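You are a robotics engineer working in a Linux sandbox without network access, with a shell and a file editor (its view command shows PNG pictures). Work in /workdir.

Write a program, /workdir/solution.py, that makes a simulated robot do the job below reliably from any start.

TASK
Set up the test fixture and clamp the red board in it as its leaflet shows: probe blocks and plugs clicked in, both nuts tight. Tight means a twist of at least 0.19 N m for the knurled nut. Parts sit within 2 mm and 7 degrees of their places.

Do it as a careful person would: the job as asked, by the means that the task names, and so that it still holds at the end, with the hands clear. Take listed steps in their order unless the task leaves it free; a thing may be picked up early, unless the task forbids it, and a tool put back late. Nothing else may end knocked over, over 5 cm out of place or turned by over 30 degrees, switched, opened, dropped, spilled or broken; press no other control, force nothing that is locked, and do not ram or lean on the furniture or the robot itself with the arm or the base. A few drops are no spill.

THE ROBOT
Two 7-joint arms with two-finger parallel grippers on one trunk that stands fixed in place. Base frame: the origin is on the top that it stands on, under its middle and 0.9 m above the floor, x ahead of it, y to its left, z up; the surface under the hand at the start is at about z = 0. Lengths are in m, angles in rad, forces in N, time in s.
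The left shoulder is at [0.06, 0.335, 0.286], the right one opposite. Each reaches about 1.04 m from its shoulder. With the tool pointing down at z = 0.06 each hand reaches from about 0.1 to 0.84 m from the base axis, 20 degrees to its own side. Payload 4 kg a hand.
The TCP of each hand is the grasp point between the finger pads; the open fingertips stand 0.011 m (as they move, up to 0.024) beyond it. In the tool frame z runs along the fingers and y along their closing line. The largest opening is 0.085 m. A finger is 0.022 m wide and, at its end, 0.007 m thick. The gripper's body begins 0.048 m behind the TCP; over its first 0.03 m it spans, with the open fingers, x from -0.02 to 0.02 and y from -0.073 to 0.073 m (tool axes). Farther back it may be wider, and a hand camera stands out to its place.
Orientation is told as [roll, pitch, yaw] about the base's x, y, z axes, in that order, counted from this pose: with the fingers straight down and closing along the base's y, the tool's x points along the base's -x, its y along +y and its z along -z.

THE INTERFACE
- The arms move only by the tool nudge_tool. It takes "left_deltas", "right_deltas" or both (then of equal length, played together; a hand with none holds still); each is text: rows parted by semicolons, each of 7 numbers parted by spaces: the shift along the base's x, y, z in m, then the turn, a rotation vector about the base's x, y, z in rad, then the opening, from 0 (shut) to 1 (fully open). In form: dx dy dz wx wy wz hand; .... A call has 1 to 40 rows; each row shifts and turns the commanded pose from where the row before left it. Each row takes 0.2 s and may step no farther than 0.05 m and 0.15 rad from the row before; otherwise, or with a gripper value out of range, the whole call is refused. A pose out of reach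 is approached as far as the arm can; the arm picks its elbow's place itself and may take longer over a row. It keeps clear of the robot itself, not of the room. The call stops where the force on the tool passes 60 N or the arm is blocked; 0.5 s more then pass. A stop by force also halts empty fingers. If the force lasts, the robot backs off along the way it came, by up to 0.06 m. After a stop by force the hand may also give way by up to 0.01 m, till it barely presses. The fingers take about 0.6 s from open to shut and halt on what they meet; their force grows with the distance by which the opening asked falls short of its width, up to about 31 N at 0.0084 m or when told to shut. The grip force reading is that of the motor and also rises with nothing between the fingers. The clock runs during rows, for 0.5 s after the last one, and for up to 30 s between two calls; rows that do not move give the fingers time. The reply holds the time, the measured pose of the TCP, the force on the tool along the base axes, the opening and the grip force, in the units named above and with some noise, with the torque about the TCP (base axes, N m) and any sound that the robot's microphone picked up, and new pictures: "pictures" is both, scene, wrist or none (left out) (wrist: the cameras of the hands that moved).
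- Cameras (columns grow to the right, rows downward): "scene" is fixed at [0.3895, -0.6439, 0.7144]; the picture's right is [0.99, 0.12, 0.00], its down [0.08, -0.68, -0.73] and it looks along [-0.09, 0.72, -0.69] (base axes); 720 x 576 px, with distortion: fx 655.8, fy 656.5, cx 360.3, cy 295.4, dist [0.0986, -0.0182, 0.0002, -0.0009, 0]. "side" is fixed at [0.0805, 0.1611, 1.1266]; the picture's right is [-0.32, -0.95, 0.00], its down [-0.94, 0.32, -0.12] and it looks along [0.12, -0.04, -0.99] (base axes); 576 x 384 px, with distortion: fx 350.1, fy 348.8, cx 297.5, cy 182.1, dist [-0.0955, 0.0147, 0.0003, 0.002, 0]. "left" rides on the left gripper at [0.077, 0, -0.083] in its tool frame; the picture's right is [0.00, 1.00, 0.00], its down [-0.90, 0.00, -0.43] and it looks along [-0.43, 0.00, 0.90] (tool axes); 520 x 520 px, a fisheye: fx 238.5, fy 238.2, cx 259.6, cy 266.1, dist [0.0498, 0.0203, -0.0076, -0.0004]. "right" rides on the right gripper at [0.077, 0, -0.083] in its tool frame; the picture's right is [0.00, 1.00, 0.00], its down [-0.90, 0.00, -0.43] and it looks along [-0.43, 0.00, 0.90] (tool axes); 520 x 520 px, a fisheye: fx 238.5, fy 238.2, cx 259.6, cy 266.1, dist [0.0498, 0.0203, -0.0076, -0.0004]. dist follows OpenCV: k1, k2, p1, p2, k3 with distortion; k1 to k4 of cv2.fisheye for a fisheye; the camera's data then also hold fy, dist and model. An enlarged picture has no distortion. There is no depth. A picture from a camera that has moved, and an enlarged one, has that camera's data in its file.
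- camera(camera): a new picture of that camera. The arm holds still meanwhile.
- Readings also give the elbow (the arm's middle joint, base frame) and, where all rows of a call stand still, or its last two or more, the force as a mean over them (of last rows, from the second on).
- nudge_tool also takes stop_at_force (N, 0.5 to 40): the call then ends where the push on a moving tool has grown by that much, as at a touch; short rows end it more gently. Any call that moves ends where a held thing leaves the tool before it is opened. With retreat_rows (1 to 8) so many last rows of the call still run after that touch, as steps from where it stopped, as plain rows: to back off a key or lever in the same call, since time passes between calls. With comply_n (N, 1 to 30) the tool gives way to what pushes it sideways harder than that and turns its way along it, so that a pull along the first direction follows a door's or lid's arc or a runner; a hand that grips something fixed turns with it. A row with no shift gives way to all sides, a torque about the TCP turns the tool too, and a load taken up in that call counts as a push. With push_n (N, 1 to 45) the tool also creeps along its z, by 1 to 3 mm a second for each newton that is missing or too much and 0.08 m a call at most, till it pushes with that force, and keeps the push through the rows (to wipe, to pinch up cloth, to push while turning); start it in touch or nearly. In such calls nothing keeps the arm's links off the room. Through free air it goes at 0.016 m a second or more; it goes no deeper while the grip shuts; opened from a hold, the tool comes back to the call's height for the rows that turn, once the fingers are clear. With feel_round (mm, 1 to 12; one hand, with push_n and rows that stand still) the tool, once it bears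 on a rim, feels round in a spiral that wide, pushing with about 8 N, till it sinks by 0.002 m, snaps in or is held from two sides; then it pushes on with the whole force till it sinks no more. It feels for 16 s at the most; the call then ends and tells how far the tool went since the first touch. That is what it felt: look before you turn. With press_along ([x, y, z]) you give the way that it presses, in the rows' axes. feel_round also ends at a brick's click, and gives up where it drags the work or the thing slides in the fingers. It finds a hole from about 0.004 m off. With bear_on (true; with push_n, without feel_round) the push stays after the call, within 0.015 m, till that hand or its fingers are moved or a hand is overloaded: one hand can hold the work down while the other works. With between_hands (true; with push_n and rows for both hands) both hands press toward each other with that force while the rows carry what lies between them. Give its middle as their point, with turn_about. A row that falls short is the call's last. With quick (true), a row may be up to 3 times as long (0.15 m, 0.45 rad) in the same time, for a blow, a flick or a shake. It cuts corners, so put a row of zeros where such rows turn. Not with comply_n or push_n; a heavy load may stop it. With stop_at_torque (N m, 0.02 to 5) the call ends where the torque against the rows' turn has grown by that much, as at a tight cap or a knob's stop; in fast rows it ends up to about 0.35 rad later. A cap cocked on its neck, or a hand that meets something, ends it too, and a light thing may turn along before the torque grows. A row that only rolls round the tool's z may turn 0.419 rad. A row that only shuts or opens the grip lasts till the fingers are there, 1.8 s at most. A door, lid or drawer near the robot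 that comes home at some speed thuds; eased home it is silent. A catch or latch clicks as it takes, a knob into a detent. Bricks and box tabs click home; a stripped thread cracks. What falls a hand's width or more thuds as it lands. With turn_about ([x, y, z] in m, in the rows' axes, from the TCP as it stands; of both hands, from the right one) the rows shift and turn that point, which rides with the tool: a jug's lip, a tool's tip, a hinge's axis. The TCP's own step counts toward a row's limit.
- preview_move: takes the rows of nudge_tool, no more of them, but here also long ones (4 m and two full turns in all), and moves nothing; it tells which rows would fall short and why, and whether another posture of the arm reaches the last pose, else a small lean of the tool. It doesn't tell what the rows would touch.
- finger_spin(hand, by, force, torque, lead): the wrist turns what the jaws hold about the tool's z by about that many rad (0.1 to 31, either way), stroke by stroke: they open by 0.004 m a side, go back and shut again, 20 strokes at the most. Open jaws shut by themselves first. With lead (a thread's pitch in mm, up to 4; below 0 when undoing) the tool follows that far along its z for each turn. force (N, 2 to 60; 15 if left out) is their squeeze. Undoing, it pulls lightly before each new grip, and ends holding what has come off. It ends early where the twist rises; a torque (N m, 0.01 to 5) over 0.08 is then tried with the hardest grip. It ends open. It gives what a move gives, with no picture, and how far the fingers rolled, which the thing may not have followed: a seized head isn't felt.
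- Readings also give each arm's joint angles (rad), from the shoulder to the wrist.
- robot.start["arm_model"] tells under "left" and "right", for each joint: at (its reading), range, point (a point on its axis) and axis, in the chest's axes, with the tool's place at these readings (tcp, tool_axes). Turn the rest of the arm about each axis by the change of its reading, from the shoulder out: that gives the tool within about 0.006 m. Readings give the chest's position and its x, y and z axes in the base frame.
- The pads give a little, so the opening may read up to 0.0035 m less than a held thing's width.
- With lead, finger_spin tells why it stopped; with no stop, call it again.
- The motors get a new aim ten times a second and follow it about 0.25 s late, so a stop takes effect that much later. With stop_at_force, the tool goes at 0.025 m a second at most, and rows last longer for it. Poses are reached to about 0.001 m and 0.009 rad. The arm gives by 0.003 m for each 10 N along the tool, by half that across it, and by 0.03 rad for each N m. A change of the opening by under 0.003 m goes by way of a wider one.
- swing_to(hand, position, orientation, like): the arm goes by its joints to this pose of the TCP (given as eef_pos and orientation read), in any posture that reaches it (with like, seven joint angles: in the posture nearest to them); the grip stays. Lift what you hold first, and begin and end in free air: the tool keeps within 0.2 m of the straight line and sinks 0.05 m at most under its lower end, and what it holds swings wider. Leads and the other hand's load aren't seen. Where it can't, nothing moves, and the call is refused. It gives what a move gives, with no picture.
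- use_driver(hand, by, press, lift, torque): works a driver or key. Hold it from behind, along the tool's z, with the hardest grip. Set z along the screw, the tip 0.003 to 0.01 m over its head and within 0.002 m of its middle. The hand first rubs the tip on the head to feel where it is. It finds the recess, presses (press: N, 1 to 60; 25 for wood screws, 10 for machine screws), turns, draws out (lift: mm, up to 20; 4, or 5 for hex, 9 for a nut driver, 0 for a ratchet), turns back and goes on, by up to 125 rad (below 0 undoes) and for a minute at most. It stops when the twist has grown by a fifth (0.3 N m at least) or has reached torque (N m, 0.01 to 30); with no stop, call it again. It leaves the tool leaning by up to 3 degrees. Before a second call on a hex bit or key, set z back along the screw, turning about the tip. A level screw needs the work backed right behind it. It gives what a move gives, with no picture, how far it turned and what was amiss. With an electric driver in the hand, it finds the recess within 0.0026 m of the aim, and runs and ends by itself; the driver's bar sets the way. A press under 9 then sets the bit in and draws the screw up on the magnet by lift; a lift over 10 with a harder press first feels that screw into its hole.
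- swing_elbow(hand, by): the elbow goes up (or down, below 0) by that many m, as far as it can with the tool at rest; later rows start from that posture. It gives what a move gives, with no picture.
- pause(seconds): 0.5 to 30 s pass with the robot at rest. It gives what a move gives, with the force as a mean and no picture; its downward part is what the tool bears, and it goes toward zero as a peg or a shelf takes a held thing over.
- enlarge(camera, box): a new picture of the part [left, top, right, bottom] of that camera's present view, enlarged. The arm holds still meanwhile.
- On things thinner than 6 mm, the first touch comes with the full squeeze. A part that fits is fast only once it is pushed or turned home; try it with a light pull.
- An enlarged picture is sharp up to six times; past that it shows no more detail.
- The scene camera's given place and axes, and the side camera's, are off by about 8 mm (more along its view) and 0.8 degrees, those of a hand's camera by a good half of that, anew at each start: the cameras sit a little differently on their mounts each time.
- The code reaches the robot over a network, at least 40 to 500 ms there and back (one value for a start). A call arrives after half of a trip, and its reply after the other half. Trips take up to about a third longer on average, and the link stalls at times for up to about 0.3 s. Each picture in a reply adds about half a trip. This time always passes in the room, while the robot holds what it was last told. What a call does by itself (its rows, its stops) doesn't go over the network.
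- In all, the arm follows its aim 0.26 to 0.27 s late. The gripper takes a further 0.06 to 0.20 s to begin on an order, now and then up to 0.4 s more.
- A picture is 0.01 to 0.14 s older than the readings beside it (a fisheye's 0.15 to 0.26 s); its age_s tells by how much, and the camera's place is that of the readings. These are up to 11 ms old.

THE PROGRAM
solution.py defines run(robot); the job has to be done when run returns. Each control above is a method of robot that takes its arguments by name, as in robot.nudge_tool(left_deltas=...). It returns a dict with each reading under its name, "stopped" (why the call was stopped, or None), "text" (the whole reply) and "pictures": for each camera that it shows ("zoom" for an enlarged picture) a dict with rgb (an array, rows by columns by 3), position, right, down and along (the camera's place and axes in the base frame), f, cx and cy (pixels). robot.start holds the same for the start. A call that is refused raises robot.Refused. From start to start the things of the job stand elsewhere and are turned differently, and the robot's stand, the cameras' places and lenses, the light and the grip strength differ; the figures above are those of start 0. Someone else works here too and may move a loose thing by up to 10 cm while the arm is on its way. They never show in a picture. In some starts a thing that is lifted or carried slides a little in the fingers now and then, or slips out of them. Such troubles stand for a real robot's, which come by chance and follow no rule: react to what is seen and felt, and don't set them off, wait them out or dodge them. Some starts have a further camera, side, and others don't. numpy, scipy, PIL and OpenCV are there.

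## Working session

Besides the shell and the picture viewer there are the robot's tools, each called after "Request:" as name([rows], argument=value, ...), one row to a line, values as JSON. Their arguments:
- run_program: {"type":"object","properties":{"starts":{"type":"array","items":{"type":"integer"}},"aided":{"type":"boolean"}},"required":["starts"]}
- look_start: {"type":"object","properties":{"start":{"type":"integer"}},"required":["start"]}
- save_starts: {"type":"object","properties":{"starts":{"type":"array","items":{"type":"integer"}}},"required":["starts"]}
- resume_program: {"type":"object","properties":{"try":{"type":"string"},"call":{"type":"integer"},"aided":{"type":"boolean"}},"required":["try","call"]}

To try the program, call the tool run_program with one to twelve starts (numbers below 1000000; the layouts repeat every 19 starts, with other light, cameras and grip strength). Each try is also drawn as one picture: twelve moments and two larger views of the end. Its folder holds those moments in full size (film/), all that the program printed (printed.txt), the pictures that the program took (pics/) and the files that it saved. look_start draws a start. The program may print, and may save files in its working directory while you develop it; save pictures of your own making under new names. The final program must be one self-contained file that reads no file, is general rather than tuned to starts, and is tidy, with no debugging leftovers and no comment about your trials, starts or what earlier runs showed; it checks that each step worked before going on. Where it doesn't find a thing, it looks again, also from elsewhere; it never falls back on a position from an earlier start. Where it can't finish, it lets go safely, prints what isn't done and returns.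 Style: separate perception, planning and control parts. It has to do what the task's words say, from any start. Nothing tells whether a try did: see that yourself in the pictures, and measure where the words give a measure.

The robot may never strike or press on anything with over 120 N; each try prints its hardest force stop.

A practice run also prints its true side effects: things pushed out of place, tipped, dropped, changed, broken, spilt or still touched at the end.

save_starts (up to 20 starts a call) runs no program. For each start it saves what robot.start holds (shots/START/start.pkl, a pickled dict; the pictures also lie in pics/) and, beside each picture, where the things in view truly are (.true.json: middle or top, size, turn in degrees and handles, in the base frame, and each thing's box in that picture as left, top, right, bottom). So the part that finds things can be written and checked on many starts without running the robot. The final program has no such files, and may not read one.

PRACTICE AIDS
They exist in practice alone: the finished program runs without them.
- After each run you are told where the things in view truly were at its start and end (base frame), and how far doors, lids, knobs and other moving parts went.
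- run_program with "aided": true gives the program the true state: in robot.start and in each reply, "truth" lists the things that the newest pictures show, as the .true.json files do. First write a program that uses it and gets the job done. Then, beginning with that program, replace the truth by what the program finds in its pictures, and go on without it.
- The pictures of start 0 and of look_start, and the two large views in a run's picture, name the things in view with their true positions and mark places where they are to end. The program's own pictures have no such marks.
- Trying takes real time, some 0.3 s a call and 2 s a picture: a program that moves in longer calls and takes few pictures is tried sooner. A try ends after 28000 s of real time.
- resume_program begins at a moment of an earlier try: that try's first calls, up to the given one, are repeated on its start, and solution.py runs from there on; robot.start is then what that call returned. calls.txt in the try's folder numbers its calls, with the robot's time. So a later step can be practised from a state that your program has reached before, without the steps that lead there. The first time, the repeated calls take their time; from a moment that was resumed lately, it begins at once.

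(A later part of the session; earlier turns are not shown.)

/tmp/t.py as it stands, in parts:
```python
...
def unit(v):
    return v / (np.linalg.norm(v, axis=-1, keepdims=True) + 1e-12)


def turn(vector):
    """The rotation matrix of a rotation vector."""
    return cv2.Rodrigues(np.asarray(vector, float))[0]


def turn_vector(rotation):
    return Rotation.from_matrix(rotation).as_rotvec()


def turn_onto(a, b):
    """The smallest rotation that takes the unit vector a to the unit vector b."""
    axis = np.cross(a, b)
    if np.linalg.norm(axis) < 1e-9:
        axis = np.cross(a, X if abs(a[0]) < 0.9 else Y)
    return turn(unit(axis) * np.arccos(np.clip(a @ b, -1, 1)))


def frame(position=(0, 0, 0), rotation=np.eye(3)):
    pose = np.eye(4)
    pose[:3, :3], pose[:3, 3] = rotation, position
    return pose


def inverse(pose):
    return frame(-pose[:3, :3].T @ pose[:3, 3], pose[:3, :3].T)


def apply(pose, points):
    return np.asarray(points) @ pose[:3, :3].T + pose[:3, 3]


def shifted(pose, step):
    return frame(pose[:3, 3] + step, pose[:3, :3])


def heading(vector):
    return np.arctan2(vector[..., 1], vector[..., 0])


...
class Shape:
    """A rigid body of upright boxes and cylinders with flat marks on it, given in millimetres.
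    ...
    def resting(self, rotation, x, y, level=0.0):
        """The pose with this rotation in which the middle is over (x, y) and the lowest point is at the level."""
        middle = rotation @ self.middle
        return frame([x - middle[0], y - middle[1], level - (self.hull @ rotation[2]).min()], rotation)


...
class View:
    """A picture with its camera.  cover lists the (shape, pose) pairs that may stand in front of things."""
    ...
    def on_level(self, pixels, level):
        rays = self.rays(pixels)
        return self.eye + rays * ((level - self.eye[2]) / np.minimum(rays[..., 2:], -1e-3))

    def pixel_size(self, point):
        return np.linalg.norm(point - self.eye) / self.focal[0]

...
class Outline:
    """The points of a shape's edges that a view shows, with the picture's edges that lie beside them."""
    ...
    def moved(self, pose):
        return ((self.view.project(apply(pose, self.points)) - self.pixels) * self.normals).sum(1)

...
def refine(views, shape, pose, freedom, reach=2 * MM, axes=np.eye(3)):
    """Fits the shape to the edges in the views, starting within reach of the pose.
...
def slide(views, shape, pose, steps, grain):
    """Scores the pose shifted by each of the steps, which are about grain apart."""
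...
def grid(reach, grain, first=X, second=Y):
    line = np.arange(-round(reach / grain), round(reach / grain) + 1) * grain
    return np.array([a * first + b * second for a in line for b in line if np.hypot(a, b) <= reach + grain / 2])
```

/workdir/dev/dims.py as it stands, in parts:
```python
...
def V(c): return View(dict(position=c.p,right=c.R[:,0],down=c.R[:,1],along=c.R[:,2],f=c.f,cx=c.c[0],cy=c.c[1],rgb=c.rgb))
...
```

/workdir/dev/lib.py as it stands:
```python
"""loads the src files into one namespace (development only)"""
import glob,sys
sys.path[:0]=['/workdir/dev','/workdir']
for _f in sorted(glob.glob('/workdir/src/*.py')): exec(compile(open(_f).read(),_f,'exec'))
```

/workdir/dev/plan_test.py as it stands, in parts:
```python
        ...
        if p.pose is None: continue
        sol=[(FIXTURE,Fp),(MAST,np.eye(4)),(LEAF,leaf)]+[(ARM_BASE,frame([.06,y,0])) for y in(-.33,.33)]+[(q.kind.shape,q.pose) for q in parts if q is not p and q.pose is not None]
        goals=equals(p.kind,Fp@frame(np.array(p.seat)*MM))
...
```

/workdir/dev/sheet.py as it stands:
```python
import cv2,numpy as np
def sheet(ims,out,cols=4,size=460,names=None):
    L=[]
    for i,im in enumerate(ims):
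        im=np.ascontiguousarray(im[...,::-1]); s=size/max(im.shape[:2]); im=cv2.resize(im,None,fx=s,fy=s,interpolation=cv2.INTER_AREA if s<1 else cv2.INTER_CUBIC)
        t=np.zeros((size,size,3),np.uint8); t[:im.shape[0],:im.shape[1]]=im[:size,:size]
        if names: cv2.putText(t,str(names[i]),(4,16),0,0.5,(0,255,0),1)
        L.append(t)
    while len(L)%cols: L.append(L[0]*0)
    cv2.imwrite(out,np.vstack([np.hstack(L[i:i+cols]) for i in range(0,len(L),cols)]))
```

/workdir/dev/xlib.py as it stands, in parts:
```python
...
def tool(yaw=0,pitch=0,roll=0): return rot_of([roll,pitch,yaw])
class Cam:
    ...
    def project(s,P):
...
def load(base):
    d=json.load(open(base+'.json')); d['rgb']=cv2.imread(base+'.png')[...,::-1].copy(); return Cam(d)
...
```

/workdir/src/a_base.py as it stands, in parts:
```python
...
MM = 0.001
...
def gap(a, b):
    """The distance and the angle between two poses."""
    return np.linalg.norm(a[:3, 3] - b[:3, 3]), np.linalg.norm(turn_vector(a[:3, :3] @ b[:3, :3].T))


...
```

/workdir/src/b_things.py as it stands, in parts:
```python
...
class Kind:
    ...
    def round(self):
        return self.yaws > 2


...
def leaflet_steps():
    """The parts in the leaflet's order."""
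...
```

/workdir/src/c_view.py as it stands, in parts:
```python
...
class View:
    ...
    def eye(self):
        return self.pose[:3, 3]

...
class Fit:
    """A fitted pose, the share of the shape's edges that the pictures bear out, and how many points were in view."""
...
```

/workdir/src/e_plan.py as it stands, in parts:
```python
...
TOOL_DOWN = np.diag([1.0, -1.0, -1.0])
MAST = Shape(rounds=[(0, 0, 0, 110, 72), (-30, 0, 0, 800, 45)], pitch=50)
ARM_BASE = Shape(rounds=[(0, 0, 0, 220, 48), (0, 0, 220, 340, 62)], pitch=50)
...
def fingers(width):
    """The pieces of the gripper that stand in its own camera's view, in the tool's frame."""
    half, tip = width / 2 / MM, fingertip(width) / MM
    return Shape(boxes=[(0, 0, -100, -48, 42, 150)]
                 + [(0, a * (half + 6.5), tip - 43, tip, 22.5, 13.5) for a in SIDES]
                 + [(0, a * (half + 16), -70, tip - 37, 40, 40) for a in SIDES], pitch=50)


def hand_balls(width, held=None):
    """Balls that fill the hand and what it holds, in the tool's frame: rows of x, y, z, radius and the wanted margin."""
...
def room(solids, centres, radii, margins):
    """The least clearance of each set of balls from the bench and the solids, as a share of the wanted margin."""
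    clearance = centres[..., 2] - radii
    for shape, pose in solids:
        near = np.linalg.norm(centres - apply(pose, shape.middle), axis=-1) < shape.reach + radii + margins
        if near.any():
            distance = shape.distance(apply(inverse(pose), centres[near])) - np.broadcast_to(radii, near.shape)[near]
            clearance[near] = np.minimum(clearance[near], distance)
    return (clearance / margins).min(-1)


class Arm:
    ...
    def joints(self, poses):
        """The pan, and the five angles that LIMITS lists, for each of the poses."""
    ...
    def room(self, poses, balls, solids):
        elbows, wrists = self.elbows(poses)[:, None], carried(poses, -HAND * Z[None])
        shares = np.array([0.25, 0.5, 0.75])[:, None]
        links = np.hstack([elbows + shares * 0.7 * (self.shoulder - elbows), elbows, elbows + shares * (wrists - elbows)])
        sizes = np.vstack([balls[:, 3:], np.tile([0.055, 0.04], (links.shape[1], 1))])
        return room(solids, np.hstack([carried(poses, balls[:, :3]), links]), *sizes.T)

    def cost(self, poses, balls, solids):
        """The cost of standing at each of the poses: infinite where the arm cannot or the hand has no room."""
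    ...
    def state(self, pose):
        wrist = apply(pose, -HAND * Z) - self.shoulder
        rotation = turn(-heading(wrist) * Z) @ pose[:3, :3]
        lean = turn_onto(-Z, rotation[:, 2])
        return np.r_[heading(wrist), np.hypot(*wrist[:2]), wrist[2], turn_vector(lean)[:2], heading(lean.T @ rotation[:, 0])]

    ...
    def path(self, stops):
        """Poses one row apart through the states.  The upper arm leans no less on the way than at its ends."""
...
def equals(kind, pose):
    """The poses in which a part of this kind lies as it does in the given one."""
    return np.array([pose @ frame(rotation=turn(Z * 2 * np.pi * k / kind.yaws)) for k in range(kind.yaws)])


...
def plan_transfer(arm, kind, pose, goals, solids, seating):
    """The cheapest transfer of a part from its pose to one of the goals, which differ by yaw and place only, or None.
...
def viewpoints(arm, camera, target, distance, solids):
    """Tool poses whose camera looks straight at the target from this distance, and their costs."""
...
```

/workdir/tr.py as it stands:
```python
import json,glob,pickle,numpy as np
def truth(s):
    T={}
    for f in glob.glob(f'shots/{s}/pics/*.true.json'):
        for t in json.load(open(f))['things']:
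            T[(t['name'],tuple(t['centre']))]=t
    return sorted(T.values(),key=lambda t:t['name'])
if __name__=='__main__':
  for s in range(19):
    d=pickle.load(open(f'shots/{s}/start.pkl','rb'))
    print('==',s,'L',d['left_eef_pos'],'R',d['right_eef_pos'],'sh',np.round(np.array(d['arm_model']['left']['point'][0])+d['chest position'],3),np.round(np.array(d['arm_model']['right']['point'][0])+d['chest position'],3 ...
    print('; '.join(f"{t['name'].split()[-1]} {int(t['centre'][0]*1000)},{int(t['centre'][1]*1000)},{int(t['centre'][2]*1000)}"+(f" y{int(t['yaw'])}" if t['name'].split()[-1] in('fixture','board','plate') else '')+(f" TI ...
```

```bash
cd /workdir; cat > src/f_control.py <<'E'


# ======================================================================================================================
# Control: one hand, its fingers and its camera
# ======================================================================================================================

class Trouble(Exception):
    """A step did not go as planned."""


class Hand:
    """One arm with its gripper and its camera.  held is the (shape, pose in the tool's frame) that it carries."""

    def __init__(self, robot, side):
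        self.robot, self.side = robot, side
        first, second = robot.start["arm_model"][side]["point"][:2]
        self.arm = Arm(np.array(robot.start["chest position"]) + [first[0], first[1], second[2]])
        self.read(robot.start)
        self.lens = View(robot.start["pictures"][side])
        self.camera = inverse(self.pose) @ self.lens.given
        self.mount, self.calibrated = np.eye(4), False
        self.opening, self.held = FULL_OPENING, None

    def read(self, reply):
        rotation = Rotation.from_euler("xyz", reply[f"{self.side}_orientation"]).as_matrix() @ np.diag([-1, 1, -1])
        self.pose = frame(reply[f"{self.side}_eef_pos"], rotation)
        self.width = reply[f"{self.side}_grip_width"]
        self.reply = reply
        return reply

    def balls(self):
        return hand_balls(self.width, self.held)

    def play(self, poses, still=0, **options):
        """Moves through the poses, one row each, and then stands still for some rows.  Tells whether it got there."""
        steps = [np.r_[b[:3, 3] - a[:3, 3], turn_vector(b[:3, :3] @ a[:3, :3].T)] for a, b in zip([self.pose, *poses], poses)]
        rows = [" ".join(f"{v:.5f}" for v in (*step, self.opening / FULL_OPENING)) for step in steps + [np.zeros(6)] * still]
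        for first in range(0, len(rows), 40):
            reply = self.read(self.robot.nudge_tool(**{f"{self.side}_deltas": "; ".join(rows[first:first + 40])}, **options))
            if reply["stopped"] or "out of reach" in reply["text"]:
                return False
        return True

    def line(self, goal, pace=ROW_SHIFT):
        """Poses one row apart on the straight line to the goal."""
        shift, swing = goal[:3, 3] - self.pose[:3, 3], turn_vector(goal[:3, :3] @ self.pose[:3, :3].T)
        count = 1 + int(max(np.linalg.norm(shift) / pace, np.linalg.norm(swing) / ROW_TURN))
        return [frame(self.pose[:3, 3] + shift * k / count, turn(swing * k / count) @ self.pose[:3, :3])
                for k in range(1, count + 1)]

    def go(self, goal, pace=ROW_SHIFT, still=2, **options):
        return self.play(self.line(goal, pace), still, **options)

    def settle(self, goal, within=0.4 * MM, **options):
        """Goes to the goal, and makes up for what the joints' friction leaves over."""
        for _ in range(4):
            if not self.go(goal, 0.01, **options):
                return False
            distance, angle = gap(self.pose, goal)
            if distance < within and angle < 0.005:
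                break
        return True

    def grip(self, opening):
        self.opening = opening
        self.play([], still=1)

    def press(self, force, feel=None):
        """Pushes straight down with this force, feeling round for an opening within that many millimetres."""
        options = {"feel_round": feel} if feel else {}
        self.play([], still=5, push_n=force, press_along=[0, 0, -1], **options)

    def look(self, points, cover=()):
        """An enlarged picture of the region that holds the points."""
        self.lens.pose = self.pose @ self.camera @ self.mount
        pixels, size = self.lens.project(points), len(self.lens.rgb)
        half = np.clip(np.ptp(pixels, axis=0).max() / 2, size / 12, size / 2.5)
        middle = np.clip((pixels.min(0) + pixels.max(0)) / 2, half, size - half)
        box = [int(v) for v in (*(middle - half), *(middle + half))]
        view = View(self.robot.enlarge(camera=self.side, box=box)["pictures"]["zoom"], self.mount, cover)
        self.pose = view.given @ inverse(self.camera)
        view.cover.append((fingers(self.width), self.pose))
        return view
E
cat > src/d_find.py <<'E'


# ======================================================================================================================
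# Perception: measuring the fixture and the parts
# ======================================================================================================================

def around(shape, pose, margin):
    """The corners of a level box that holds the shape with this margin."""
    points = apply(pose, shape.hull)
    return np.array(list(itertools.product(*zip(points.min(0) - margin * (X + Y), points.max(0) + margin * (X + Y)))))


def sought(views, shape, pose, reach, grain, first=X, second=Y):
    """The pose shifted, within reach, to where the shape's edges match the pictures best."""
    steps = grid(reach, grain, first, second)
    return shifted(pose, steps[slide(views, shape, pose, steps, grain).argmax()])


def fit_fixture(views, pose, reach):
    """The fixture's pose on the bench, starting within reach of the given one."""
    if reach > 3 * MM:
        pose = sought(views, FIXTURE, pose, reach, reach / 8)
    return refine(views, FIXTURE, pose, np.array([reach, reach, 0.5 * MM, 0, 0, 5 * reach]), 3 * MM)


def calibrate(views, fixture):
    """The true place of a hand's camera relative to its given one, and the fixture's pose, from views of the fixture."""
    def unpack(values):
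        return (frame(values[:3] * 4 * MM, turn(values[3:6] * 0.007)),
                frame(fixture[:3, 3] * [1, 1, 0] + [*values[6:8] * 0.02, 0], turn(Z * values[8] * 0.1) @ fixture[:3, :3]))

    def misses(values):
        mount, pose = unpack(values)
        return np.concatenate([values] + [o.moved(o.view.pose @ inverse(o.view.given @ mount) @ pose) * weight
                                          for o, weight in seen])

    values = np.zeros(9)
    for reach in (12 * MM, 4 * MM):
        mount, pose = unpack(values)
        seen = []
        for view in views:
            view.pose = view.given @ mount
            start = sought([view], FIXTURE, pose, reach, reach / 8)
            fit = refine([view], FIXTURE, start, np.array([0.005, 0.005, 0.005, 0.01, 0.01, 0.03]), 4 * MM)
            if fit.score > 0.5:
                outline = Outline(view, FIXTURE, fit.pose)
                seen.append((outline, view.pixel_size(pose[:3, 3]) / (0.3 * MM) * np.sqrt(6 / len(outline.points))))
        values = least_squares(misses, values, diff_step=None, x_scale=1.0).x
    return (*unpack(values), len(seen))


def fit_loose(views, kind, pose, reach):
    """The pose of a loose part, starting within reach of the given one.  It is taken to lie flat if that fits as well."""
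    shape, spin = kind.shape, 0 if kind.round else 0.1
    start = sought(views, shape, pose, reach, 1 * MM)
    free = refine(views, shape, start, np.array([0.003, 0.003, 0.003, 0.1, 0.1, spin]), 2.5 * MM, pose[:3, :3])
    up = free.pose[2, :3]
    rest = unit(up * [1, 1, 0]) if kind.round and abs(up[2]) < 0.7 else np.sign(up) * (np.abs(up) == np.abs(up).max())
    flat = shape.resting(free.pose[:3, :3] @ turn_onto(rest, up), *apply(free.pose, shape.middle)[:2])
    if gap(flat, free.pose)[0] < 4 * MM:
        flat = refine(views, shape, flat, np.array([0.002, 0.002, 0.0003, 0, 0, 0.05 if rest[2] < 0.7 else spin]), 1.5 * MM)
        if flat.score > free.score - 0.08:
            return flat
    return free


def fit_held(view, kind, tool, in_hand):
    """The pose of a held part in the tool's frame.  It can have slid or turned between the pads, but not across them."""
    pose, axes = tool @ in_hand, tool[:3, :3]
    freedom = np.array([0.001, 0.0002, 0.0003, 0.003, 0.03, 0.003])
    fit = refine([view], kind.shape, pose, freedom, 2 * MM, axes)
    return Fit(inverse(tool) @ fit.pose, fit.score, fit.count)
E
cat > src/g_job.py <<'E'


# ======================================================================================================================
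# The job
# ======================================================================================================================

class Job:
    def __init__(self, robot):
        self.robot = robot
        self.hands = [Hand(robot, side) for side in ("left", "right")]
        self.parts = leaflet_steps()
        self.fixture = None
        self.clutter = []
        self.last_hand = None

    # ---- what stands where

    def other(self, hand):
        return self.hands[hand is self.hands[0]]

    def seat(self, part):
        return self.fixture @ frame(np.array(part.seat) * MM)

    def things(self, but=None):
        """The fixture and the parts as (shape, pose) pairs."""
        return [(FIXTURE, self.fixture)] + [(part.kind.shape, self.seat(part) if part.seated else part.pose)
                                            for part in self.parts if part is not but and part.pose is not None]

    def solids(self, but=None):
        """All that an arm has to keep clear of, except for the other arm."""
        return ([(MAST, np.eye(4))] + [(ARM_BASE, frame(hand.arm.shoulder * [1, 1, 0])) for hand in self.hands]
                + self.clutter + self.things(but))

    def cover(self, but=None):
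        return [(shape, pose) for shape, pose in self.things(but)[1:]]

    # ---- moving about

    def travel(self, hand, goal, but=None):
        """Takes the hand to the goal by a clear route, after the other arm has made way."""
        other = self.other(hand)
        way = hand.arm.route(hand.pose, goal, hand.balls(), self.solids(but))
        if way is None:
            raise Trouble(f"no clear route for the {hand.side} hand")
        self.make_way(other, hand, way)
        self.last_hand = hand
        if not hand.play(way, still=2):
            raise Trouble(f"the {hand.side} hand was stopped on its way")

    def make_way(self, idle, busy, way):
        """Parks the idle arm as near as it can to where it is, but clear of the busy arm's way."""
        def free(pose):
            return busy.arm.room(way, busy.balls() + [0, 0, 0, 0.03, 0], idle.arm.solids(pose)).min()

        if free(idle.pose) >= 1:
            return
        now = idle.arm.state(idle.pose)
        outward = np.sign(idle.arm.shoulder[1])
        pans = outward * np.arange(-0.6, 1.6, 0.15)
        parks = idle.arm.poses(np.array([(pan, 0.42, 0.3 + HAND - idle.arm.shoulder[2], 0, 0, np.clip(now[5], -1.6, 1.6))
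                                         for pan in pans]))
        solids = self.solids() + busy.arm.solids(busy.pose)
        for park in parks:
            if free(park) >= 3:
                route = idle.arm.route(idle.pose, park, idle.balls(), solids)
                if route is not None and idle.play(route):
                    return
        raise Trouble(f"the {idle.side} arm cannot make way")

    def calibrate(self, hand):
        """Looks at the fixture from several sides, to learn how the hand's camera sits on its mount."""
        hand.opening = FULL_OPENING
        target, views, taken = apply(self.fixture, 0.03 * Z), [], []
        for distance in (0.33, 0.24, 0.3, 0.24, 0.27):
            poses, costs = viewpoints(hand.arm, hand.camera, target, distance, self.solids())
            spins = hand.arm.joints(poses)[1][:, 4]
            costs = costs + 0.1 * np.abs(spins - hand.arm.joints(hand.pose[None])[1][0, 4])
            if taken:
                costs -= [min(1.1, *(gap(pose, before)[1] for before in taken)) for pose in poses]
            taken.append(poses[costs.argmin()])
            self.travel(hand, taken[-1])
            views.append(hand.look(around(FIXTURE, self.fixture, 0.01), self.cover()))
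        hand.mount, self.fixture, count = calibrate(views, self.fixture)
        hand.calibrated = True

    # ---- one part

    def plan(self, part):
        goals, solids = equals(part.kind, self.seat(part)), self.solids(part)
        plans = [(hand, plan_transfer(hand.arm, part.kind, part.pose, goals, solids, True)) for hand in self.hands]
        plans = [(hand, transfer) for hand, transfer in plans if transfer]
        if not plans:
            raise Trouble("no grip")
        return min(plans, key=lambda plan: plan[1].cost + 0.25 * (plan[0] is not self.last_hand))

    def measure(self, hand, part, transfer):
        """Looks at a loose part from beside and from above its grip."""
        hover = shifted(transfer.pick, HOVER * Z)
        asides = np.array([shifted(hover, 0.02 * Z + 0.07 * turn(Z * k * np.pi / 4) @ X) for k in range(8)])
        costs = hand.arm.cost(asides, hand_balls(FULL_OPENING), self.solids()) + 0.2 * np.abs((asides - hover)[:, :3, 3] @ hover[:3, 0]) / 0.07
        hand.opening, views = FULL_OPENING, []
        for pose in (asides[costs.argmin()], hover):
            self.travel(hand, pose)
            views.append(hand.look(around(part.kind.shape, part.pose, 0.015), self.things(part)))
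        return fit_loose(views, part.kind, part.pose, 8 * MM)

    def take(self, hand, part, grip):
        pick = part.pose @ grip.tool
        hand.opening = grip.width + PLAY_TO_TAKE
        hand.play([], still=1)
        hand.settle(shifted(pick, 0.025 * Z), 1 * MM)
        if not hand.settle(pick, 0.7 * MM, stop_at_force=6):
            raise Trouble("the fingers met something")
        hand.grip(0)
        if abs(hand.width - grip.width) > 4 * MM:
            raise Trouble("the fingers missed it")
        off = apply(inverse(hand.pose), pick[:3, 3]) * [1, 0, 1]
        hand.held = part.kind.shape, shifted(inverse(grip.tool), off)

    def seat_part(self, hand, part, transfer):
        kind = part.kind
        in_fixture = inverse(self.fixture) @ shifted(transfer.goal, transfer.grip.short * Z)
        entry = kind.entry * MM - transfer.grip.short

        def tool_at(height):
            return shifted(self.fixture @ in_fixture, height * Z) @ inverse(hand.held[1])

        self.travel(hand, tool_at(entry + STANDOFF), part)
        view = hand.look(around(kind.shape, hand.pose @ hand.held[1], 0.01), self.things(part))
        fit = fit_held(view, kind, view.given @ inverse(hand.camera), hand.held[1])
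        hand.held = kind.shape, fit.pose
        view = hand.look(around(kind.shape, self.seat(part), 0.06), self.cover(part) + [(kind.shape, hand.pose @ fit.pose)])
        self.fixture = fit_fixture([view], self.fixture, 2 * MM).pose
        hand.settle(tool_at(entry + 2 * MM))
        hand.press(kind.push, 3)
        self.depth = (hand.pose[:3, 3] - tool_at(0)[:3, 3])
        if kind is NUT:
            for _ in range(5):
                hand.read(self.robot.finger_spin(hand=hand.side, by=31, lead=1, torque=0.3))
                if "twist" in hand.reply["text"]:
                    break
        else:
            hand.grip(transfer.grip.width + PLAY_TO_LEAVE)
        hand.held, hand.opening = None, transfer.grip.width + PLAY_TO_LEAVE
        part.seated = True
        hand.go(shifted(hand.pose, 0.04 * Z), 0.02)
        view = hand.look(around(kind.shape, self.seat(part), 0.02), self.things(part))
        return refine([view], kind.shape, self.fixture @ in_fixture, np.array([0.0005, 0.0005, 0.003, 0.02, 0.02, 0]), 2 * MM)

    def fit(self, part):
        hand, transfer = self.plan(part)
        if not hand.calibrated:
            self.calibrate(hand)
            hand, transfer = self.plan(part)
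        part.pose = self.measure(hand, part, transfer).pose
        self.take(hand, part, transfer.grip)
        self.seat_part(hand, part, transfer)

    def work(self):
        for part in self.parts:
            if not part.seated:
                self.fit(part)


def run(robot):
    job = Job(robot)
    job.survey()
    job.work()
E
cat > dev/hooks.py <<'E'
"""development hooks, exec'd after the program: logging, overlays, checkpoints, truth-based survey"""
import time,pickle,re,sys,os,json,traceback
sys.path[:0]=['/workdir/dev','/workdir']
np.set_printoptions(precision=2,suppress=True,linewidth=170)
_out=open('out.txt','w',buffering=1); _t0=time.time(); _S={'n':0,'t':0,'k':0}
def log(*a): print(f"[{_S['n']} {_S['t']:.0f}s]",*a,file=_out)
def mm(v): return np.round(np.asarray(v)*1000,1)
def dpose(a,b): return f"{mm(a[:3,3]-b[:3,3])} {np.round(np.degrees(turn_vector(a[:3,:3]@b[:3,:3].T)),1)}"
_plain=re.compile(r"^(t|(left|right)_(eef_pos|orientation|contact_force|torque|grip_width|gripper_force|joint angles|elbow|mean force)|chest \w+|(left|right) joints allow.*):")
class Spy:
    def __init__(s,r): s.r=r; s.start=r.start; s.Refused=r.Refused; s.truth=r.start.get('truth')
    def __getattr__(s,name):
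        f=getattr(s.r,name)
        def call(**kw):
            _S['n']+=1
            r=f(**kw); _S['t']=r.get('t',_S['t'])
            if r.get('truth'): s.truth=r['truth']
            if name!='enlarge':
                side=kw.get('hand') or ('left' if 'left_deltas' in kw else 'right')
                extra=[l for l in r['text'].split('\n') if not _plain.match(l)]
                o={k:v for k,v in kw.items() if 'deltas' not in k}
                if VERBOSE or extra or r['stopped']:
                    n=kw.get(side+'_deltas','').count(';')+1
                    log('   ',name[:6],side[0],n,o or '',mm(r.get(side+'_eef_pos',0)),'F',r.get(side+'_contact_force'),'w',r.get(side+'_grip_width'),*( [r.get(side+'_joint angles')] if n>6 or extra else []),r['stopped'] or '',' | '.join(extra))
            return r
        return call
def overlay(tag,views,shape,pose):
    for v in views:
        im=np.clip((v.rgb/255.)**0.7*270,0,255).astype(np.uint8)
        for u in Outline(v,shape,pose).pixels: cv2.circle(im,(int(u[0]*16),int(u[1]*16)),14,(0,255,0),-1,cv2.LINE_AA,4)
        _S['k']+=1; cv2.imwrite(f"o{_S['k']:03d}_{tag}.jpg",im[...,::-1])
def wrap(owner,name,after=None,before=None):
    f=owner[name] if isinstance(owner,dict) else getattr(owner,name)
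    def g(*a,**k):
        if before: before(*a,**k)
        r=f(*a,**k)
        if after: after(r,*a,**k)
        return r
    if isinstance(owner,dict): owner[name]=g
    else: setattr(owner,name,g)
G=globals()
exec(open('/workdir/dev/hooks_now.py').read())
E
cat > dev/hooks_now.py <<'E'
VERBOSE=True
wrap(G,'fit_loose',lambda r,views,kind,pose,reach:(log('loose',round(r.score,2),r.count,dpose(r.pose,pose)),overlay('loose',views,kind.shape,r.pose)))
wrap(G,'fit_held',lambda r,view,kind,tool,ih:(log('held',round(r.score,2),r.count,dpose(r.pose,ih)),overlay('held',[view],kind.shape,tool@r.pose)))
wrap(G,'fit_fixture',lambda r,views,pose,reach:(log('fixture',round(r.score,2),r.count,dpose(r.pose,pose)),overlay('fix',views,FIXTURE,r.pose)))
wrap(G,'calibrate',lambda r,views,f:(log('calib',mm(r[0][:3,3]),mm(turn_vector(r[0][:3,:3])),dpose(r[1],f),r[2]),[(setattr(v,'pose',v.given@r[0]),log('  view',round((q:=refine([v],FIXTURE,r[1],np.array([.002,.002,.002,.005,.005,.01]))).score,2),dpose(q.pose,r[1]))) for v in views],overlay('cal',views,FIXTURE,r[1])))
wrap(Job,'plan',lambda r,job,part:log('PLAN',part.name,r[0].side,round(r[1].cost,2),'lean',round(np.degrees(np.arccos(-r[1].grip.tool[2,2]))),'w',mm(r[1].grip.width)))
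wrap(Job,'seat_part',lambda r,job,hand,part,tr:log('SEATED',part.name,'depth',mm(job.depth),'check',round(r.score,2),mm(r.pose[:3,3]-job.seat(part)[:3,3]),f'real {time.time()-_t0:.0f}'))
def checkpoint(job,part):
    keep={k:v for k,v in job.__dict__.items() if k not in('robot','hands','parts','last_hand')}
    hands=[{k:v for k,v in h.__dict__.items() if k in('mount','calibrated','opening')} for h in job.hands]
    pickle.dump(dict(keep=keep,hands=hands,parts=[(p.pose,p.seated) for p in job.parts],start=_S['start']),open(f"ck{_S['n']}.pkl",'wb')); log('CHECKPOINT',part.name)
def _plainclutter(job): return job
wrap(Job,'fit',before=checkpoint)
KN={'plug':PLUG,'nut':NUT,'pin':PIN,'plate':PLATE,'block':BLOCK,'board':BOARD,'sleeve':SLEEVE,'post':POST}
def tpose(t,shape):
    R=turn(Z*np.radians(t['yaw'])); return frame(np.array(t['centre'])-R@shape.middle,R)
def survey0(job):
    os.chdir('/workdir'); from tr import truth; T=truth(0); os.chdir(_cwd)
    F=[t for t in T if 'fixture' in t['name']][0]; job.fixture=frame([*F['centre'][:2],0],turn(Z*np.radians(F['yaw'])))
    order={'red':0.499,'yellow':0.242,'blue':0.213,'orange':0.078}
    for p in job.parts:
        c=[t for t in T if KN.get(t['name'].split()[-1]) is p.kind and (p.kind is not BLOCK or t['centre'][0]==order[p.colour])]
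        if c: T.remove(c[0]); p.pose=tpose(c[0],p.kind.shape)
    job.parts[-1].pose=frame([0.176,-0.139,0],turn(Z*np.radians(-60)))
_cwd=os.getcwd()
LEAF=Shape(boxes=[(0,150,-6,0,421,300)],pitch=50); BIN=Shape(boxes=[(0,0,0,130,170,250)],pitch=50)
def run(robot):
    spy=Spy(robot)
    if 'arm_model' not in robot.start or robot.start['t']>0:
        ck=pickle.load(open(RESUME,'rb')); _S['n']=int(re.findall(r'ck(\d+)',RESUME)[0]); now=robot.start; spy.start=ck['start']
        job=Job(spy); job.__dict__.update(ck['keep']); r=robot.pause(seconds=0.5); _S['n']+=1
        for h,d in zip(job.hands,ck['hands']): h.__dict__.update(d); h.read(r)
        for p,(pose,seated) in zip(job.parts,ck['parts']): p.pose,p.seated=pose,seated
    else:
        job=Job(spy); survey0(job)
    _S['start']=spy.start
    clutter=[(LEAF,frame([0.577,0.098,0],turn(Z*np.radians(-87.5))@turn(X*np.pi/3))),(BIN,frame([0.43,-0.42,0]))]
    job.solids=lambda but=None,f=job.solids: f(but)+clutter
    job.__dict__.pop('x',None)
    try: job.work()
    except Exception: log(traceback.format_exc())
E
sed -i "s/if k not in('robot','hands','parts','last_hand')/if k not in('robot','hands','parts','last_hand','solids')/" dev/hooks_now.py
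cat > build.sh <<'E'
#!/bin/bash
# build.sh [dev [checkpoint]]: concatenates src to solution.py; with dev, appends the development hooks
cd /workdir
cat src/*.py > solution.py
if [ "$1" = dev ]; then printf '\n\nRESUME = "%s"\nexec(open("/workdir/dev/hooks.py").read())\n' "$2" >> solution.py; fi
python3 -c "import ast;ast.parse(open('solution.py').read())"
E
chmod +x build.sh; ./build.sh dev
python3 - <<'E'
import sys,pickle; sys.path.insert(0,'/workdir/dev')
from xlib import *
A=pickle.load(open('/workdir/dev/all0.pkl','rb'))
from lib import *
from dims import V,draw
v=V(A['white_b']); print(v.on_level(np.array([260,260.]),0.015))
best=[]
for yaw in range(0,180,10):
    p=PLUG.shape.resting(turn(Z*np.radians(yaw)),*v.on_level(np.array([260,260.]),0.015)[:2])
    p=sought([v],PLUG.shape,p,0.03,0.002); best.append(refine([v],PLUG.shape,p,np.array([.003,.003,0,0,0,.1])))
b=max(best,key=lambda f:f.score); print(b.score,b.pose[:3,3],np.degrees(heading(b.pose[:3,0])))
E
```

```text
[ 0.20318991 -0.13414266  0.015     ]
0.34110978496874944 [ 0.17604434 -0.14160512  0.        ] 122.4760143425739
```

Request:
run_program(starts=[0])

```text
start 0: the program ran to its end; ended at 41 s after 25 calls; force stops 0; side effects: wj probe red is still touched; picture: runs/007_start0/film.png
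truly, at the start (base frame, m): test fixture middle [0.362, 0.13, 0.047], turned -90.0 degrees; locating pin middle [0.187, 0.433, 0.016], turned 60.0 degrees; support post middle [0.52, 0.1, 0.012], turned -79.0 degrees; stop sleeve middle [0.211, 0.211, 0.02], turned 11.0 degrees; locating pin middle [0.522, 0.25, 0.016], turned 171.0 degrees; support post middle [0.122, 0.143, 0.012], turned 179.0 degrees; stop sleeve middle [0.577, 0.427, 0.02], turned -85.0 degrees; sensor board middle [0.162, -0.025, 0.013], turned -114.0 degrees; pressure plate middle [0.418, -0.168, 0.026], turned -104.0 degrees; probe block middle [0.499, 0.059, 0.012], turned -79.0 degrees; probe block middle [0.242, 0.089, 0.012], turned -4.0 degrees; probe block middle [0.213, 0.147, 0.012], turned -152.0 degrees; probe block middle [0.078, 0.244, 0.012], turned 33.0 degrees; knurled nut middle [0.491, 0.311, 0.008], turned 101.0 degrees; knurled nut middle [0.401, 0.398, 0.021], turned -65.0 degrees; coding plug middle [0.094, -0.25, 0.016], turned 29.0 degrees
truly, at the end (base frame, m): test fixture middle [0.362, 0.13, 0.047], turned -90.0 degrees; locating pin middle [0.187, 0.433, 0.016], turned 60.0 degrees; support post middle [0.52, 0.1, 0.012], turned -79.0 degrees; stop sleeve middle [0.211, 0.211, 0.02], turned 11.0 degrees; locating pin middle [0.522, 0.25, 0.016], turned 171.0 degrees; support post middle [0.122, 0.143, 0.012], turned 179.0 degrees; stop sleeve middle [0.577, 0.427, 0.02], turned -85.0 degrees; sensor board middle [0.162, -0.025, 0.013], turned -114.0 degrees; pressure plate middle [0.418, -0.168, 0.026], turned -104.0 degrees; probe block middle [0.5, 0.059, 0.012], turned -79.0 degrees; probe block middle [0.242, 0.089, 0.012], turned -4.0 degrees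; probe block middle [0.213, 0.147, 0.012], turned -152.0 degrees; probe block middle [0.078, 0.244, 0.012], turned 33.0 degrees; knurled nut middle [0.491, 0.311, 0.008], turned 101.0 degrees; knurled nut middle [0.401, 0.398, 0.021], turned -65.0 degrees; coding plug middle [0.094, -0.25, 0.016], turned 29.0 degrees
```

```bash
cd /workdir; cut -c1-330 runs/007_start0/out.txt
```

```text
[0 0s] CHECKPOINT red probe block
[0 0s] PLAN red probe block left 0.22 lean 0 w 15.8
[1 4s]     nudge_ r 9  [ 438.9 -148.5  299. ] F [-0.2, 0.3, -0.2] w 0.0854 [0.613, 0.281, 0.227, 1.557, -0.066, 1.312, 1.669]  
[2 7s]     nudge_ l 15  [362.3 130.2 254.2] F [0.1, -0.4, -0.3] w 0.0851 [0.826, 0.328, 0.084, 1.684, 0.197, 1.342, -2.375]  
[4 10s]     nudge_ l 12  [337.3 180.9 154.3] F [-0.4, 0.3, 0.2] w 0.0851 [0.389, 0.209, 0.222, 2.272, -0.559, 0.686, -2.354]  
[6 15s]     nudge_ l 19  [407.5 156.1 217.5] F [0.7, 0.0, 0.9] w 0.0851 [0.405, 0.288, -0.072, 1.827, 0.024, 1.025, -1.007]  
[8 17s]     nudge_ r 2  [ 460.9 -207.   301.5] F [-0.4, -1.2, 0.2] w 0.0854  
[9 19s]     nudge_ l 11  [357.5  89.1 158. ] F [-1.0, -0.7, 1.1] w 0.0851 [0.738, 0.408, -0.234, 1.95, 0.492, 0.913, -0.764]  
[11 21s]     nudge_ r 2  [ 475.1 -265.5  299.1] F [0.4, 0.7, 0.3] w 0.0854  
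[12 24s]     nudge_ l 11  [359.1  44.  171. ] F [-0.5, -0.1, -0.6] w 0.0851 [0.56, 0.627, -0.545, 1.597, 0.476, 1.307, 0.312]  
[13 24s] calib [ 5.4  0.7 -2.6] [ 0.9 -0.7 13.1] [0.9 0.4 0. ] [ 0.   0.  -0.4] 5
[13 24s]   view 0.77 [ 0.2 -0.1  0. ] [0.1 0.  0.1]
[13 24s]   view 0.71 [-0.5  0.2  0.5] [-0.   0.  -0.1]
[13 24s]   view 0.73 [-0.1 -0.1 -0.6] [ 0.  -0.   0.1]
[13 24s]   view 0.78 [ 0.  -0.3  0.3] [-0.  -0.1  0. ]
[13 24s]   view 0.71 [ 0.3  0.8 -0.6] [ 0.1  0.  -0.1]
[13 24s] PLAN red probe block left 0.22 lean 0 w 15.8
[14 28s]     nudge_ l 8  [569.6  58.1 105.6] F [-0.4, -0.1, 0.2] w 0.0851 [0.236, 0.88, -0.508, 1.276, 0.436, 1.093, 0.593]  
[16 30s]     nudge_ l 4  [497.6  59.   87.5] F [0.7, 0.3, -0.1] w 0.0851  
[17 30s] loose 0.84 224 [ 0.3  0.9 -2.5] [ 0.   0.  -0.5]
[18 32s]     nudge_ l 1  [497.7  58.9  87.3] F [0.0, 0.9, 0.2] w 0.0248  
[19 33s]     nudge_ l 5  [499.   60.2  61.7] F [0.6, 0.5, 0.6] w 0.0248  
[20 34s]     nudge_ l 3  [499.7  59.7  57.8] F [-0.3, -0.9, -0.2] w 0.0248  
[21 36s]     nudge_ l 3  [499.6  59.8  59.1] F [-0.9, 0.6, 0.3] w 0.0248  
[22 38s]     nudge_ l 5 {'stop_at_force': 6} [498.1  59.8  34.7] F [0.1, 0.3, -0.1] w 0.0248  
[23 39s]     nudge_ l 3 {'stop_at_force': 6} [499.6  60.   33.8] F [0.7, 0.7, 0.3] w 0.0248  
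[24 40s]     nudge_ l 3 {'stop_at_force': 6} [499.6  60.   33.7] F [-1.1, 0.0, -0.1] w 0.0248  
[25 41s]     nudge_ l 1  [499.6  59.8  34. ] F [0.0, -0.6, 1.3] w 0.0161  
[25 41s] Traceback (most recent call last):
  File "<string>", line 40, in run
  File "solution.py", line 1048, in work
    self.fit(part)
    ~~~~~~~~^^^^^^
  File "<string>", line 36, in g
  File "solution.py", line 1043, in fit
    self.seat_part(hand, part, transfer)
    ~~~~~~~~~~~~~~^^^^^^^^^^^^^^^^^^^^^^
  File "<string>", line 36, in g
  File "solution.py", line 1014, in seat_part
    self.travel(hand, tool_at(entry + STANDOFF), part)
    ~~~~~~~~~~~^^^^^^^^^^^^^^^^^^^^^^^^^^^^^^^^^^^^^^^
  File "solution.py", line 931, in travel
    self.make_way(other, hand, way)
    ~~~~~~~~~~~~~^^^^^^^^^^^^^^^^^^
  File "solution.py", line 954, in make_way
    raise Trouble(f"the {idle.side} arm cannot make way")
<run_path>.Trouble: the right arm cannot make way
```

```bash
cd /workdir; python3 - <<'E'
s=open('src/e_plan.py').read()
s=s.replace('''MAST = Shape(''','''BENCH = Shape(boxes=[(0, 0, -500, 0, 5000, 5000)], pitch=5000)
MAST = Shape(''')
s=s.replace('''from the bench and the solids, as a share of the wanted margin."""
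    clearance = centres[..., 2] - radii
''','''from the solids, as a share of the wanted margin."""
    clearance = np.full(centres.shape[:-1], np.inf)
''')
s=s.replace("< shape.reach + radii + margins","< shape.reach + radii + 3 * margins")
open('src/e_plan.py','w').write(s)
s=open('src/g_job.py').read()
s=s.replace("return ([(MAST, np.eye(4))] +","return ([(BENCH, np.eye(4)), (MAST, np.eye(4))] +")
s=s.replace('''            return busy.arm.room(way, busy.balls() + [0, 0, 0, 0.03, 0], idle.arm.solids(pose)).min()
''','''            return busy.arm.room(way, balls, idle.arm.solids(pose)).min()

        balls = busy.balls()
        balls[:, 4] = 0.04''')
s=s.replace("if free(park) >= 3:","if free(park) >= 2.5:")
s=s.replace('''        hand.play([], still=1)
        hand.settle(shifted(pick, 0.025 * Z), 1 * MM)
        if not hand.settle(pick, 0.7 * MM, stop_at_force=6):''','''        hand.play([], still=1)
        hand.go(shifted(pick, 0.025 * Z), 0.02)
        if not hand.settle(pick, 0.8 * MM, stop_at_force=6):''')
open('src/g_job.py','w').write(s)
s=open('dev/plan_test.py').read()
s=s.replace("sol=[(FIXTURE,Fp),","sol=[(BENCH,np.eye(4)),(FIXTURE,Fp),")
open('dev/plan_test.py','w').write(s)
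s=open('dev/hooks_now.py').read()
s=s.replace("R=turn(Z*np.radians(t['yaw'])); return frame(np.array(t['centre'])-R@shape.middle,R)","R=turn(Z*np.radians(t['yaw'])); return shape.resting(R,*t['centre'][:2],t['foot_top_z'][0]+(0.005 if t['tilt'] else 0))")
open('dev/hooks_now.py','w').write(s)
E
./build.sh dev
```

```text
(no output)
```

Request:
run_program(starts=[0])

```text
start 0: the program ran to its end; ended at 140 s after 89 calls; force stops 0; side effects: none; picture: runs/008_start0/film.png
truly, at the start (base frame, m): test fixture middle [0.362, 0.13, 0.047], turned -90.0 degrees; locating pin middle [0.187, 0.433, 0.016], turned 60.0 degrees; support post middle [0.52, 0.1, 0.012], turned -79.0 degrees; stop sleeve middle [0.211, 0.211, 0.02], turned 11.0 degrees; locating pin middle [0.522, 0.25, 0.016], turned 171.0 degrees; support post middle [0.122, 0.143, 0.012], turned 179.0 degrees; stop sleeve middle [0.577, 0.427, 0.02], turned -85.0 degrees; sensor board middle [0.162, -0.025, 0.013], turned -114.0 degrees; pressure plate middle [0.418, -0.168, 0.026], turned -104.0 degrees; probe block middle [0.499, 0.059, 0.012], turned -79.0 degrees; probe block middle [0.242, 0.089, 0.012], turned -4.0 degrees; probe block middle [0.213, 0.147, 0.012], turned -152.0 degrees; probe block middle [0.078, 0.244, 0.012], turned 33.0 degrees; knurled nut middle [0.491, 0.311, 0.008], turned 101.0 degrees; knurled nut middle [0.401, 0.398, 0.021], turned -65.0 degrees; coding plug middle [0.094, -0.25, 0.016], turned 29.0 degrees
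truly, at the end (base frame, m): test fixture middle [0.362, 0.13, 0.047], turned -90.0 degrees; locating pin middle [0.187, 0.433, 0.016], turned 60.0 degrees; support post middle [0.52, 0.1, 0.012], turned -79.0 degrees; stop sleeve middle [0.211, 0.211, 0.02], turned 11.0 degrees; locating pin middle [0.522, 0.25, 0.016], turned 171.0 degrees; support post middle [0.122, 0.143, 0.012], turned 179.0 degrees; stop sleeve middle [0.577, 0.427, 0.02], turned -85.0 degrees; sensor board middle [0.162, -0.025, 0.013], turned -114.0 degrees; pressure plate middle [0.418, -0.168, 0.026], turned -104.0 degrees; probe block middle [0.399, 0.154, 0.04], turned -90.0 degrees; probe block middle [0.399, 0.106, 0.04], turned 90.0 degrees; probe block middle [0.361, 0.154, 0.04], turned -90.0 degrees; probe block middle [0.078, 0.244, 0.012], turned 33.0 degrees; knurled nut middle [0.491, 0.311, 0.008], turned 101.0 degrees; knurled nut middle [0.401, 0.398, 0.021], turned -65.0 degrees; coding plug middle [0.094, -0.25, 0.016], turned 29.0 degrees
```

```bash
cd /workdir; cut -c1-400 runs/008_start0/out.txt | tail -n +19 | grep -v "nudge_ . [0-9]*  \[.*\]  $"
```

```text
[16 29s] loose 0.77 229 [0.6 0.6 0.8] [-0.   0.  -0.6]
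[17 31s]     nudge_ l 1  [499.1  57.1  85.1] F [0.1, 0.2, 0.2] w 0.0249  
[18 33s]     nudge_ l 4  [499.8  59.8  59.8] F [0.3, 0.5, -0.7] w 0.0249  
[19 35s]     nudge_ l 5 {'stop_at_force': 6} [499.5  59.6  35.6] F [0.3, -0.4, -0.5] w 0.0249  
[20 36s]     nudge_ l 3 {'stop_at_force': 6} [499.5  59.5  34.6] F [-0.3, 0.0, -0.2] w 0.0249  
[21 37s]     nudge_ l 3 {'stop_at_force': 6} [500.1  60.3  33.9] F [0.1, -0.2, -0.3] w 0.0249  
[22 38s]     nudge_ l 3 {'stop_at_force': 6} [499.1  59.   35.1] F [0.9, -0.5, -0.1] w 0.0249  
[23 39s]     nudge_ l 1  [499.1  59.   35. ] F [0.7, 0.7, 0.3] w 0.0158  
[25 41s] held 0.76 65 [-1.1  0.7  0.4] [0.  1.2 0.1]
[26 41s] fixture 0.86 216 [-0.9  0.5  0.7] [ 0.  0. -0.]
[27 43s]     nudge_ l 3  [399.9 154.   73.6] F [0.2, 0.6, 0.2] w 0.0158  
[28 44s]     nudge_ l 3  [399.  151.3  73.7] F [0.4, 0.1, 0.0] w 0.0158  
[29 46s]     nudge_ l 3  [400.  151.5  72.4] F [0.4, -0.1, -0.5] w 0.0158  
[30 47s]     nudge_ l 3  [399.8 152.7  73.6] F [-0.1, 0.6, -0.9] w 0.0158  
[31 49s]     nudge_ l 5 {'push_n': 25, 'press_along': [0, 0, -1], 'feel_round': 3} [399.1 153.7  63.3] F [0.3, 0.4, 1.0] w 0.0158 [0.11, 0.628, -0.525, 2.039, 0.553, 0.616, 0.564] stopped in row 5 (left hand): it sank and bears again, or is held from two sides; the commanded pose is now the measured one the left tool went since the first touch: [-0.0004, 0.0008, -0.0008] | heard: snap | stopped in
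[32 50s]     nudge_ l 1  [399.  153.7  63.2] F [-0.2, -0.2, -0.2] w 0.021  
[33 52s]     nudge_ l 5  [398.2 153.5 102.5] F [-1.0, 0.3, -0.6] w 0.021  
[34 52s] SEATED red probe block depth [-0.8  1.4 -0.3] check 0.92 [ 0.  -0.1 -0.5] real 70
[34 52s] CHECKPOINT yellow probe block
[34 52s] PLAN yellow probe block left 0.46 lean 0 w 15.8
[37 57s]     nudge_ l 4  [240.4  87.9  84.5] F [-0.1, 0.7, -0.6] w 0.0853  
[38 57s] loose 0.72 217 [ 1.4 -0.4  1.1] [ 0.  -0.  -0.5]
[39 59s]     nudge_ l 1  [240.3  87.7  84.3] F [1.0, 0.3, -0.5] w 0.0247  
[40 60s]     nudge_ l 4  [243.8  88.4  60.5] F [0.5, 0.3, 0.7] w 0.0247  
[41 62s]     nudge_ l 5 {'stop_at_force': 6} [244.   89.4  34.4] F [-0.3, -0.4, -1.0] w 0.0247  
[42 64s]     nudge_ l 3 {'stop_at_force': 6} [243.7  88.3  35.7] F [-0.2, 0.1, 0.3] w 0.0247  
[43 65s]     nudge_ l 3 {'stop_at_force': 6} [244.1  88.3  34.8] F [0.6, -0.4, 0.2] w 0.0247  
[44 66s]     nudge_ l 3 {'stop_at_force': 6} [243.   88.1  34.7] F [0.4, -0.5, -0.2] w 0.0247  
[45 67s]     nudge_ l 1  [242.6  89.1  34.6] F [-0.3, 0.7, 0.6] w 0.016  
[47 71s] held 0.83 68 [-3.4  0.7  0.8] [ 0.  -1.1  0.2]
[48 71s] fixture 0.76 233 [ 1.3 -0.8  0.4] [0.  0.  0.1]
[49 73s]     nudge_ l 3  [398.2 107.1  73.9] F [-0.7, -0.9, -0.5] w 0.016  
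[50 74s]     nudge_ l 3  [399.2 108.2  73.1] F [-0.1, 0.2, 0.7] w 0.016  
[51 75s]     nudge_ l 3  [399.3 108.3  73. ] F [-0.8, 0.1, -0.5] w 0.016  
[52 76s]     nudge_ l 3  [399.4 106.9  74. ] F [0.4, -0.6, -0.1] w 0.016  
[53 79s]     nudge_ l 5 {'push_n': 25, 'press_along': [0, 0, -1], 'feel_round': 3} [399.2 106.2  62.4] F [-1.2, -1.9, 0.4] w 0.016 [0.757, 0.595, 0.248, 1.979, -0.244, 0.595, -1.916] stopped in row 5 (left hand): it sank and bears again, or is held from two sides; the commanded pose is now the measured one the left tool went since the first touch: [-0.0003, 0.0001, -0.0068] | heard: snap | stopped
[54 80s]     nudge_ l 1  [399.2 106.3  62.3] F [0.6, -0.1, -0.2] w 0.0208  
[55 82s]     nudge_ l 5  [397.6 106.5 101.3] F [-0.2, -0.4, 0.7] w 0.0208  
[56 82s] SEATED yellow probe block depth [-0.2 -1.6 -1.5] check 0.89 [ 0.1 -0.1 -1.1] real 108
[56 82s] CHECKPOINT blue probe block
[56 82s] PLAN blue probe block right 0.25 lean 0 w 15.8
[67 102s] calib [-0.2  1.   5.7] [-1.4  6.4  2. ] [-0.9  0.9 -1.1] [0.  0.  0.2] 5
[67 102s]   view 0.75 [-0.2  0.3  0.7] [ 0.2 -0.2  0.1]
[67 102s]   view 0.87 [0.1 0.  0.1] [ 0.1 -0.   0. ]
[67 102s]   view 0.78 [-0.4 -0.1 -0.8] [-0.   0.1 -0. ]
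[67 102s]   view 0.83 [-0.1 -0.1 -0. ] [-0. -0. -0.]
[67 102s]   view 0.73 [ 0.1  0.3 -0.3] [ 0.3  0.  -0. ]
[67 102s] PLAN blue probe block right 0.25 lean 0 w 15.8
[70 110s]     nudge_ r 4  [212.7 143.8  83.7] F [-0.4, 0.0, 0.1] w 0.0854  
[71 110s] loose 0.8 217 [-0.9  0.8 -1.1] [ 0.   0.  -0.5]
[72 112s]     nudge_ r 1  [212.8 143.7  83.5] F [1.1, 0.1, -0.4] w 0.0249  
[73 113s]     nudge_ r 4  [212.1 147.7  58.1] F [0.0, 0.3, 0.4] w 0.0249  
[74 115s]     nudge_ r 5 {'stop_at_force': 6} [212.4 148.9  33.5] F [0.2, -0.1, 0.0] w 0.0249  
[75 116s]     nudge_ r 3 {'stop_at_force': 6} [212.  147.7  32.3] F [0.6, 0.2, 0.6] w 0.0249  
[76 117s]     nudge_ r 1  [212.  147.7  32.2] F [-1.3, -0.7, -0.1] w 0.0159  
[78 120s] held 0.82 71 [-1.4  1.3 -0.1] [-0.1 -0.7  0.2]
[79 120s] fixture 0.79 262 [-0.1 -0.1  0.1] [0.  0.  0.1]
[80 122s]     nudge_ r 4  [361.1 153.8  71.4] F [0.1, 0.4, -0.8] w 0.0159  
[81 124s]     nudge_ r 3  [360.1 155.8  71.2] F [0.3, -1.1, -0.5] w 0.0159  
[82 125s]     nudge_ r 3  [360.5 155.7  71.1] F [-0.4, -0.4, 0.1] w 0.0159  
[83 126s]     nudge_ r 3  [360.4 156.4  70.9] F [-0.1, 1.1, 0.5] w 0.0159  
[84 132s]     nudge_ r 5 {'push_n': 25, 'press_along': [0, 0, -1], 'feel_round': 3} [361.  153.7  60.3] F [-0.6, -0.1, 0.3] w 0.0159 [1.087, 0.864, 0.143, 1.36, -0.138, 0.932, 0.661] stopped in row 5 (right hand): it sank and bears again, or is held from two sides; the commanded pose is now the measured one the right tool went since the first touch: [0.0005, -0.0033, -0.0075] | heard: snap | stopp
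[85 133s]     nudge_ r 1  [361.  153.7  60.2] F [0.3, -0.1, 0.2] w 0.0204  
[86 134s]     nudge_ r 5  [361.  152.1 101.3] F [0.0, 0.7, -0.3] w 0.0204  
[87 134s] SEATED blue probe block depth [ 0.9 -2.  -1.4] check 0.91 [ 0.1  0.1 -0.4] real 182
[87 134s] CHECKPOINT orange probe block
[87 134s] PLAN orange probe block right 1.17 lean 18 w 29.7
[89 140s] Traceback (most recent call last):
  File "<string>", line 40, in run
  File "solution.py", line 1051, in work
    self.fit(part)
    ~~~~~~~~^^^^^^
  File "<string>", line 36, in g
  File "solution.py", line 1044, in fit
    part.pose = self.measure(hand, part, transfer).pose
                ~~~~~~~~~~~~^^^^^^^^^^^^^^^^^^^^^^
  File "solution.py", line 992, in measure
    self.travel(hand, pose)
    ~~~~~~~~~~~^^^^^^^^^^^^
  File "solution.py", line 932, in travel
    self.make_way(other, hand, way)
    ~~~~~~~~~~~~~^^^^^^^^^^^^^^^^^^
  File "solution.py", line 957, in make_way
    raise Trouble(f"the {idle.side} arm cannot make way")
<run_path>.Trouble: the left arm cannot make way
```

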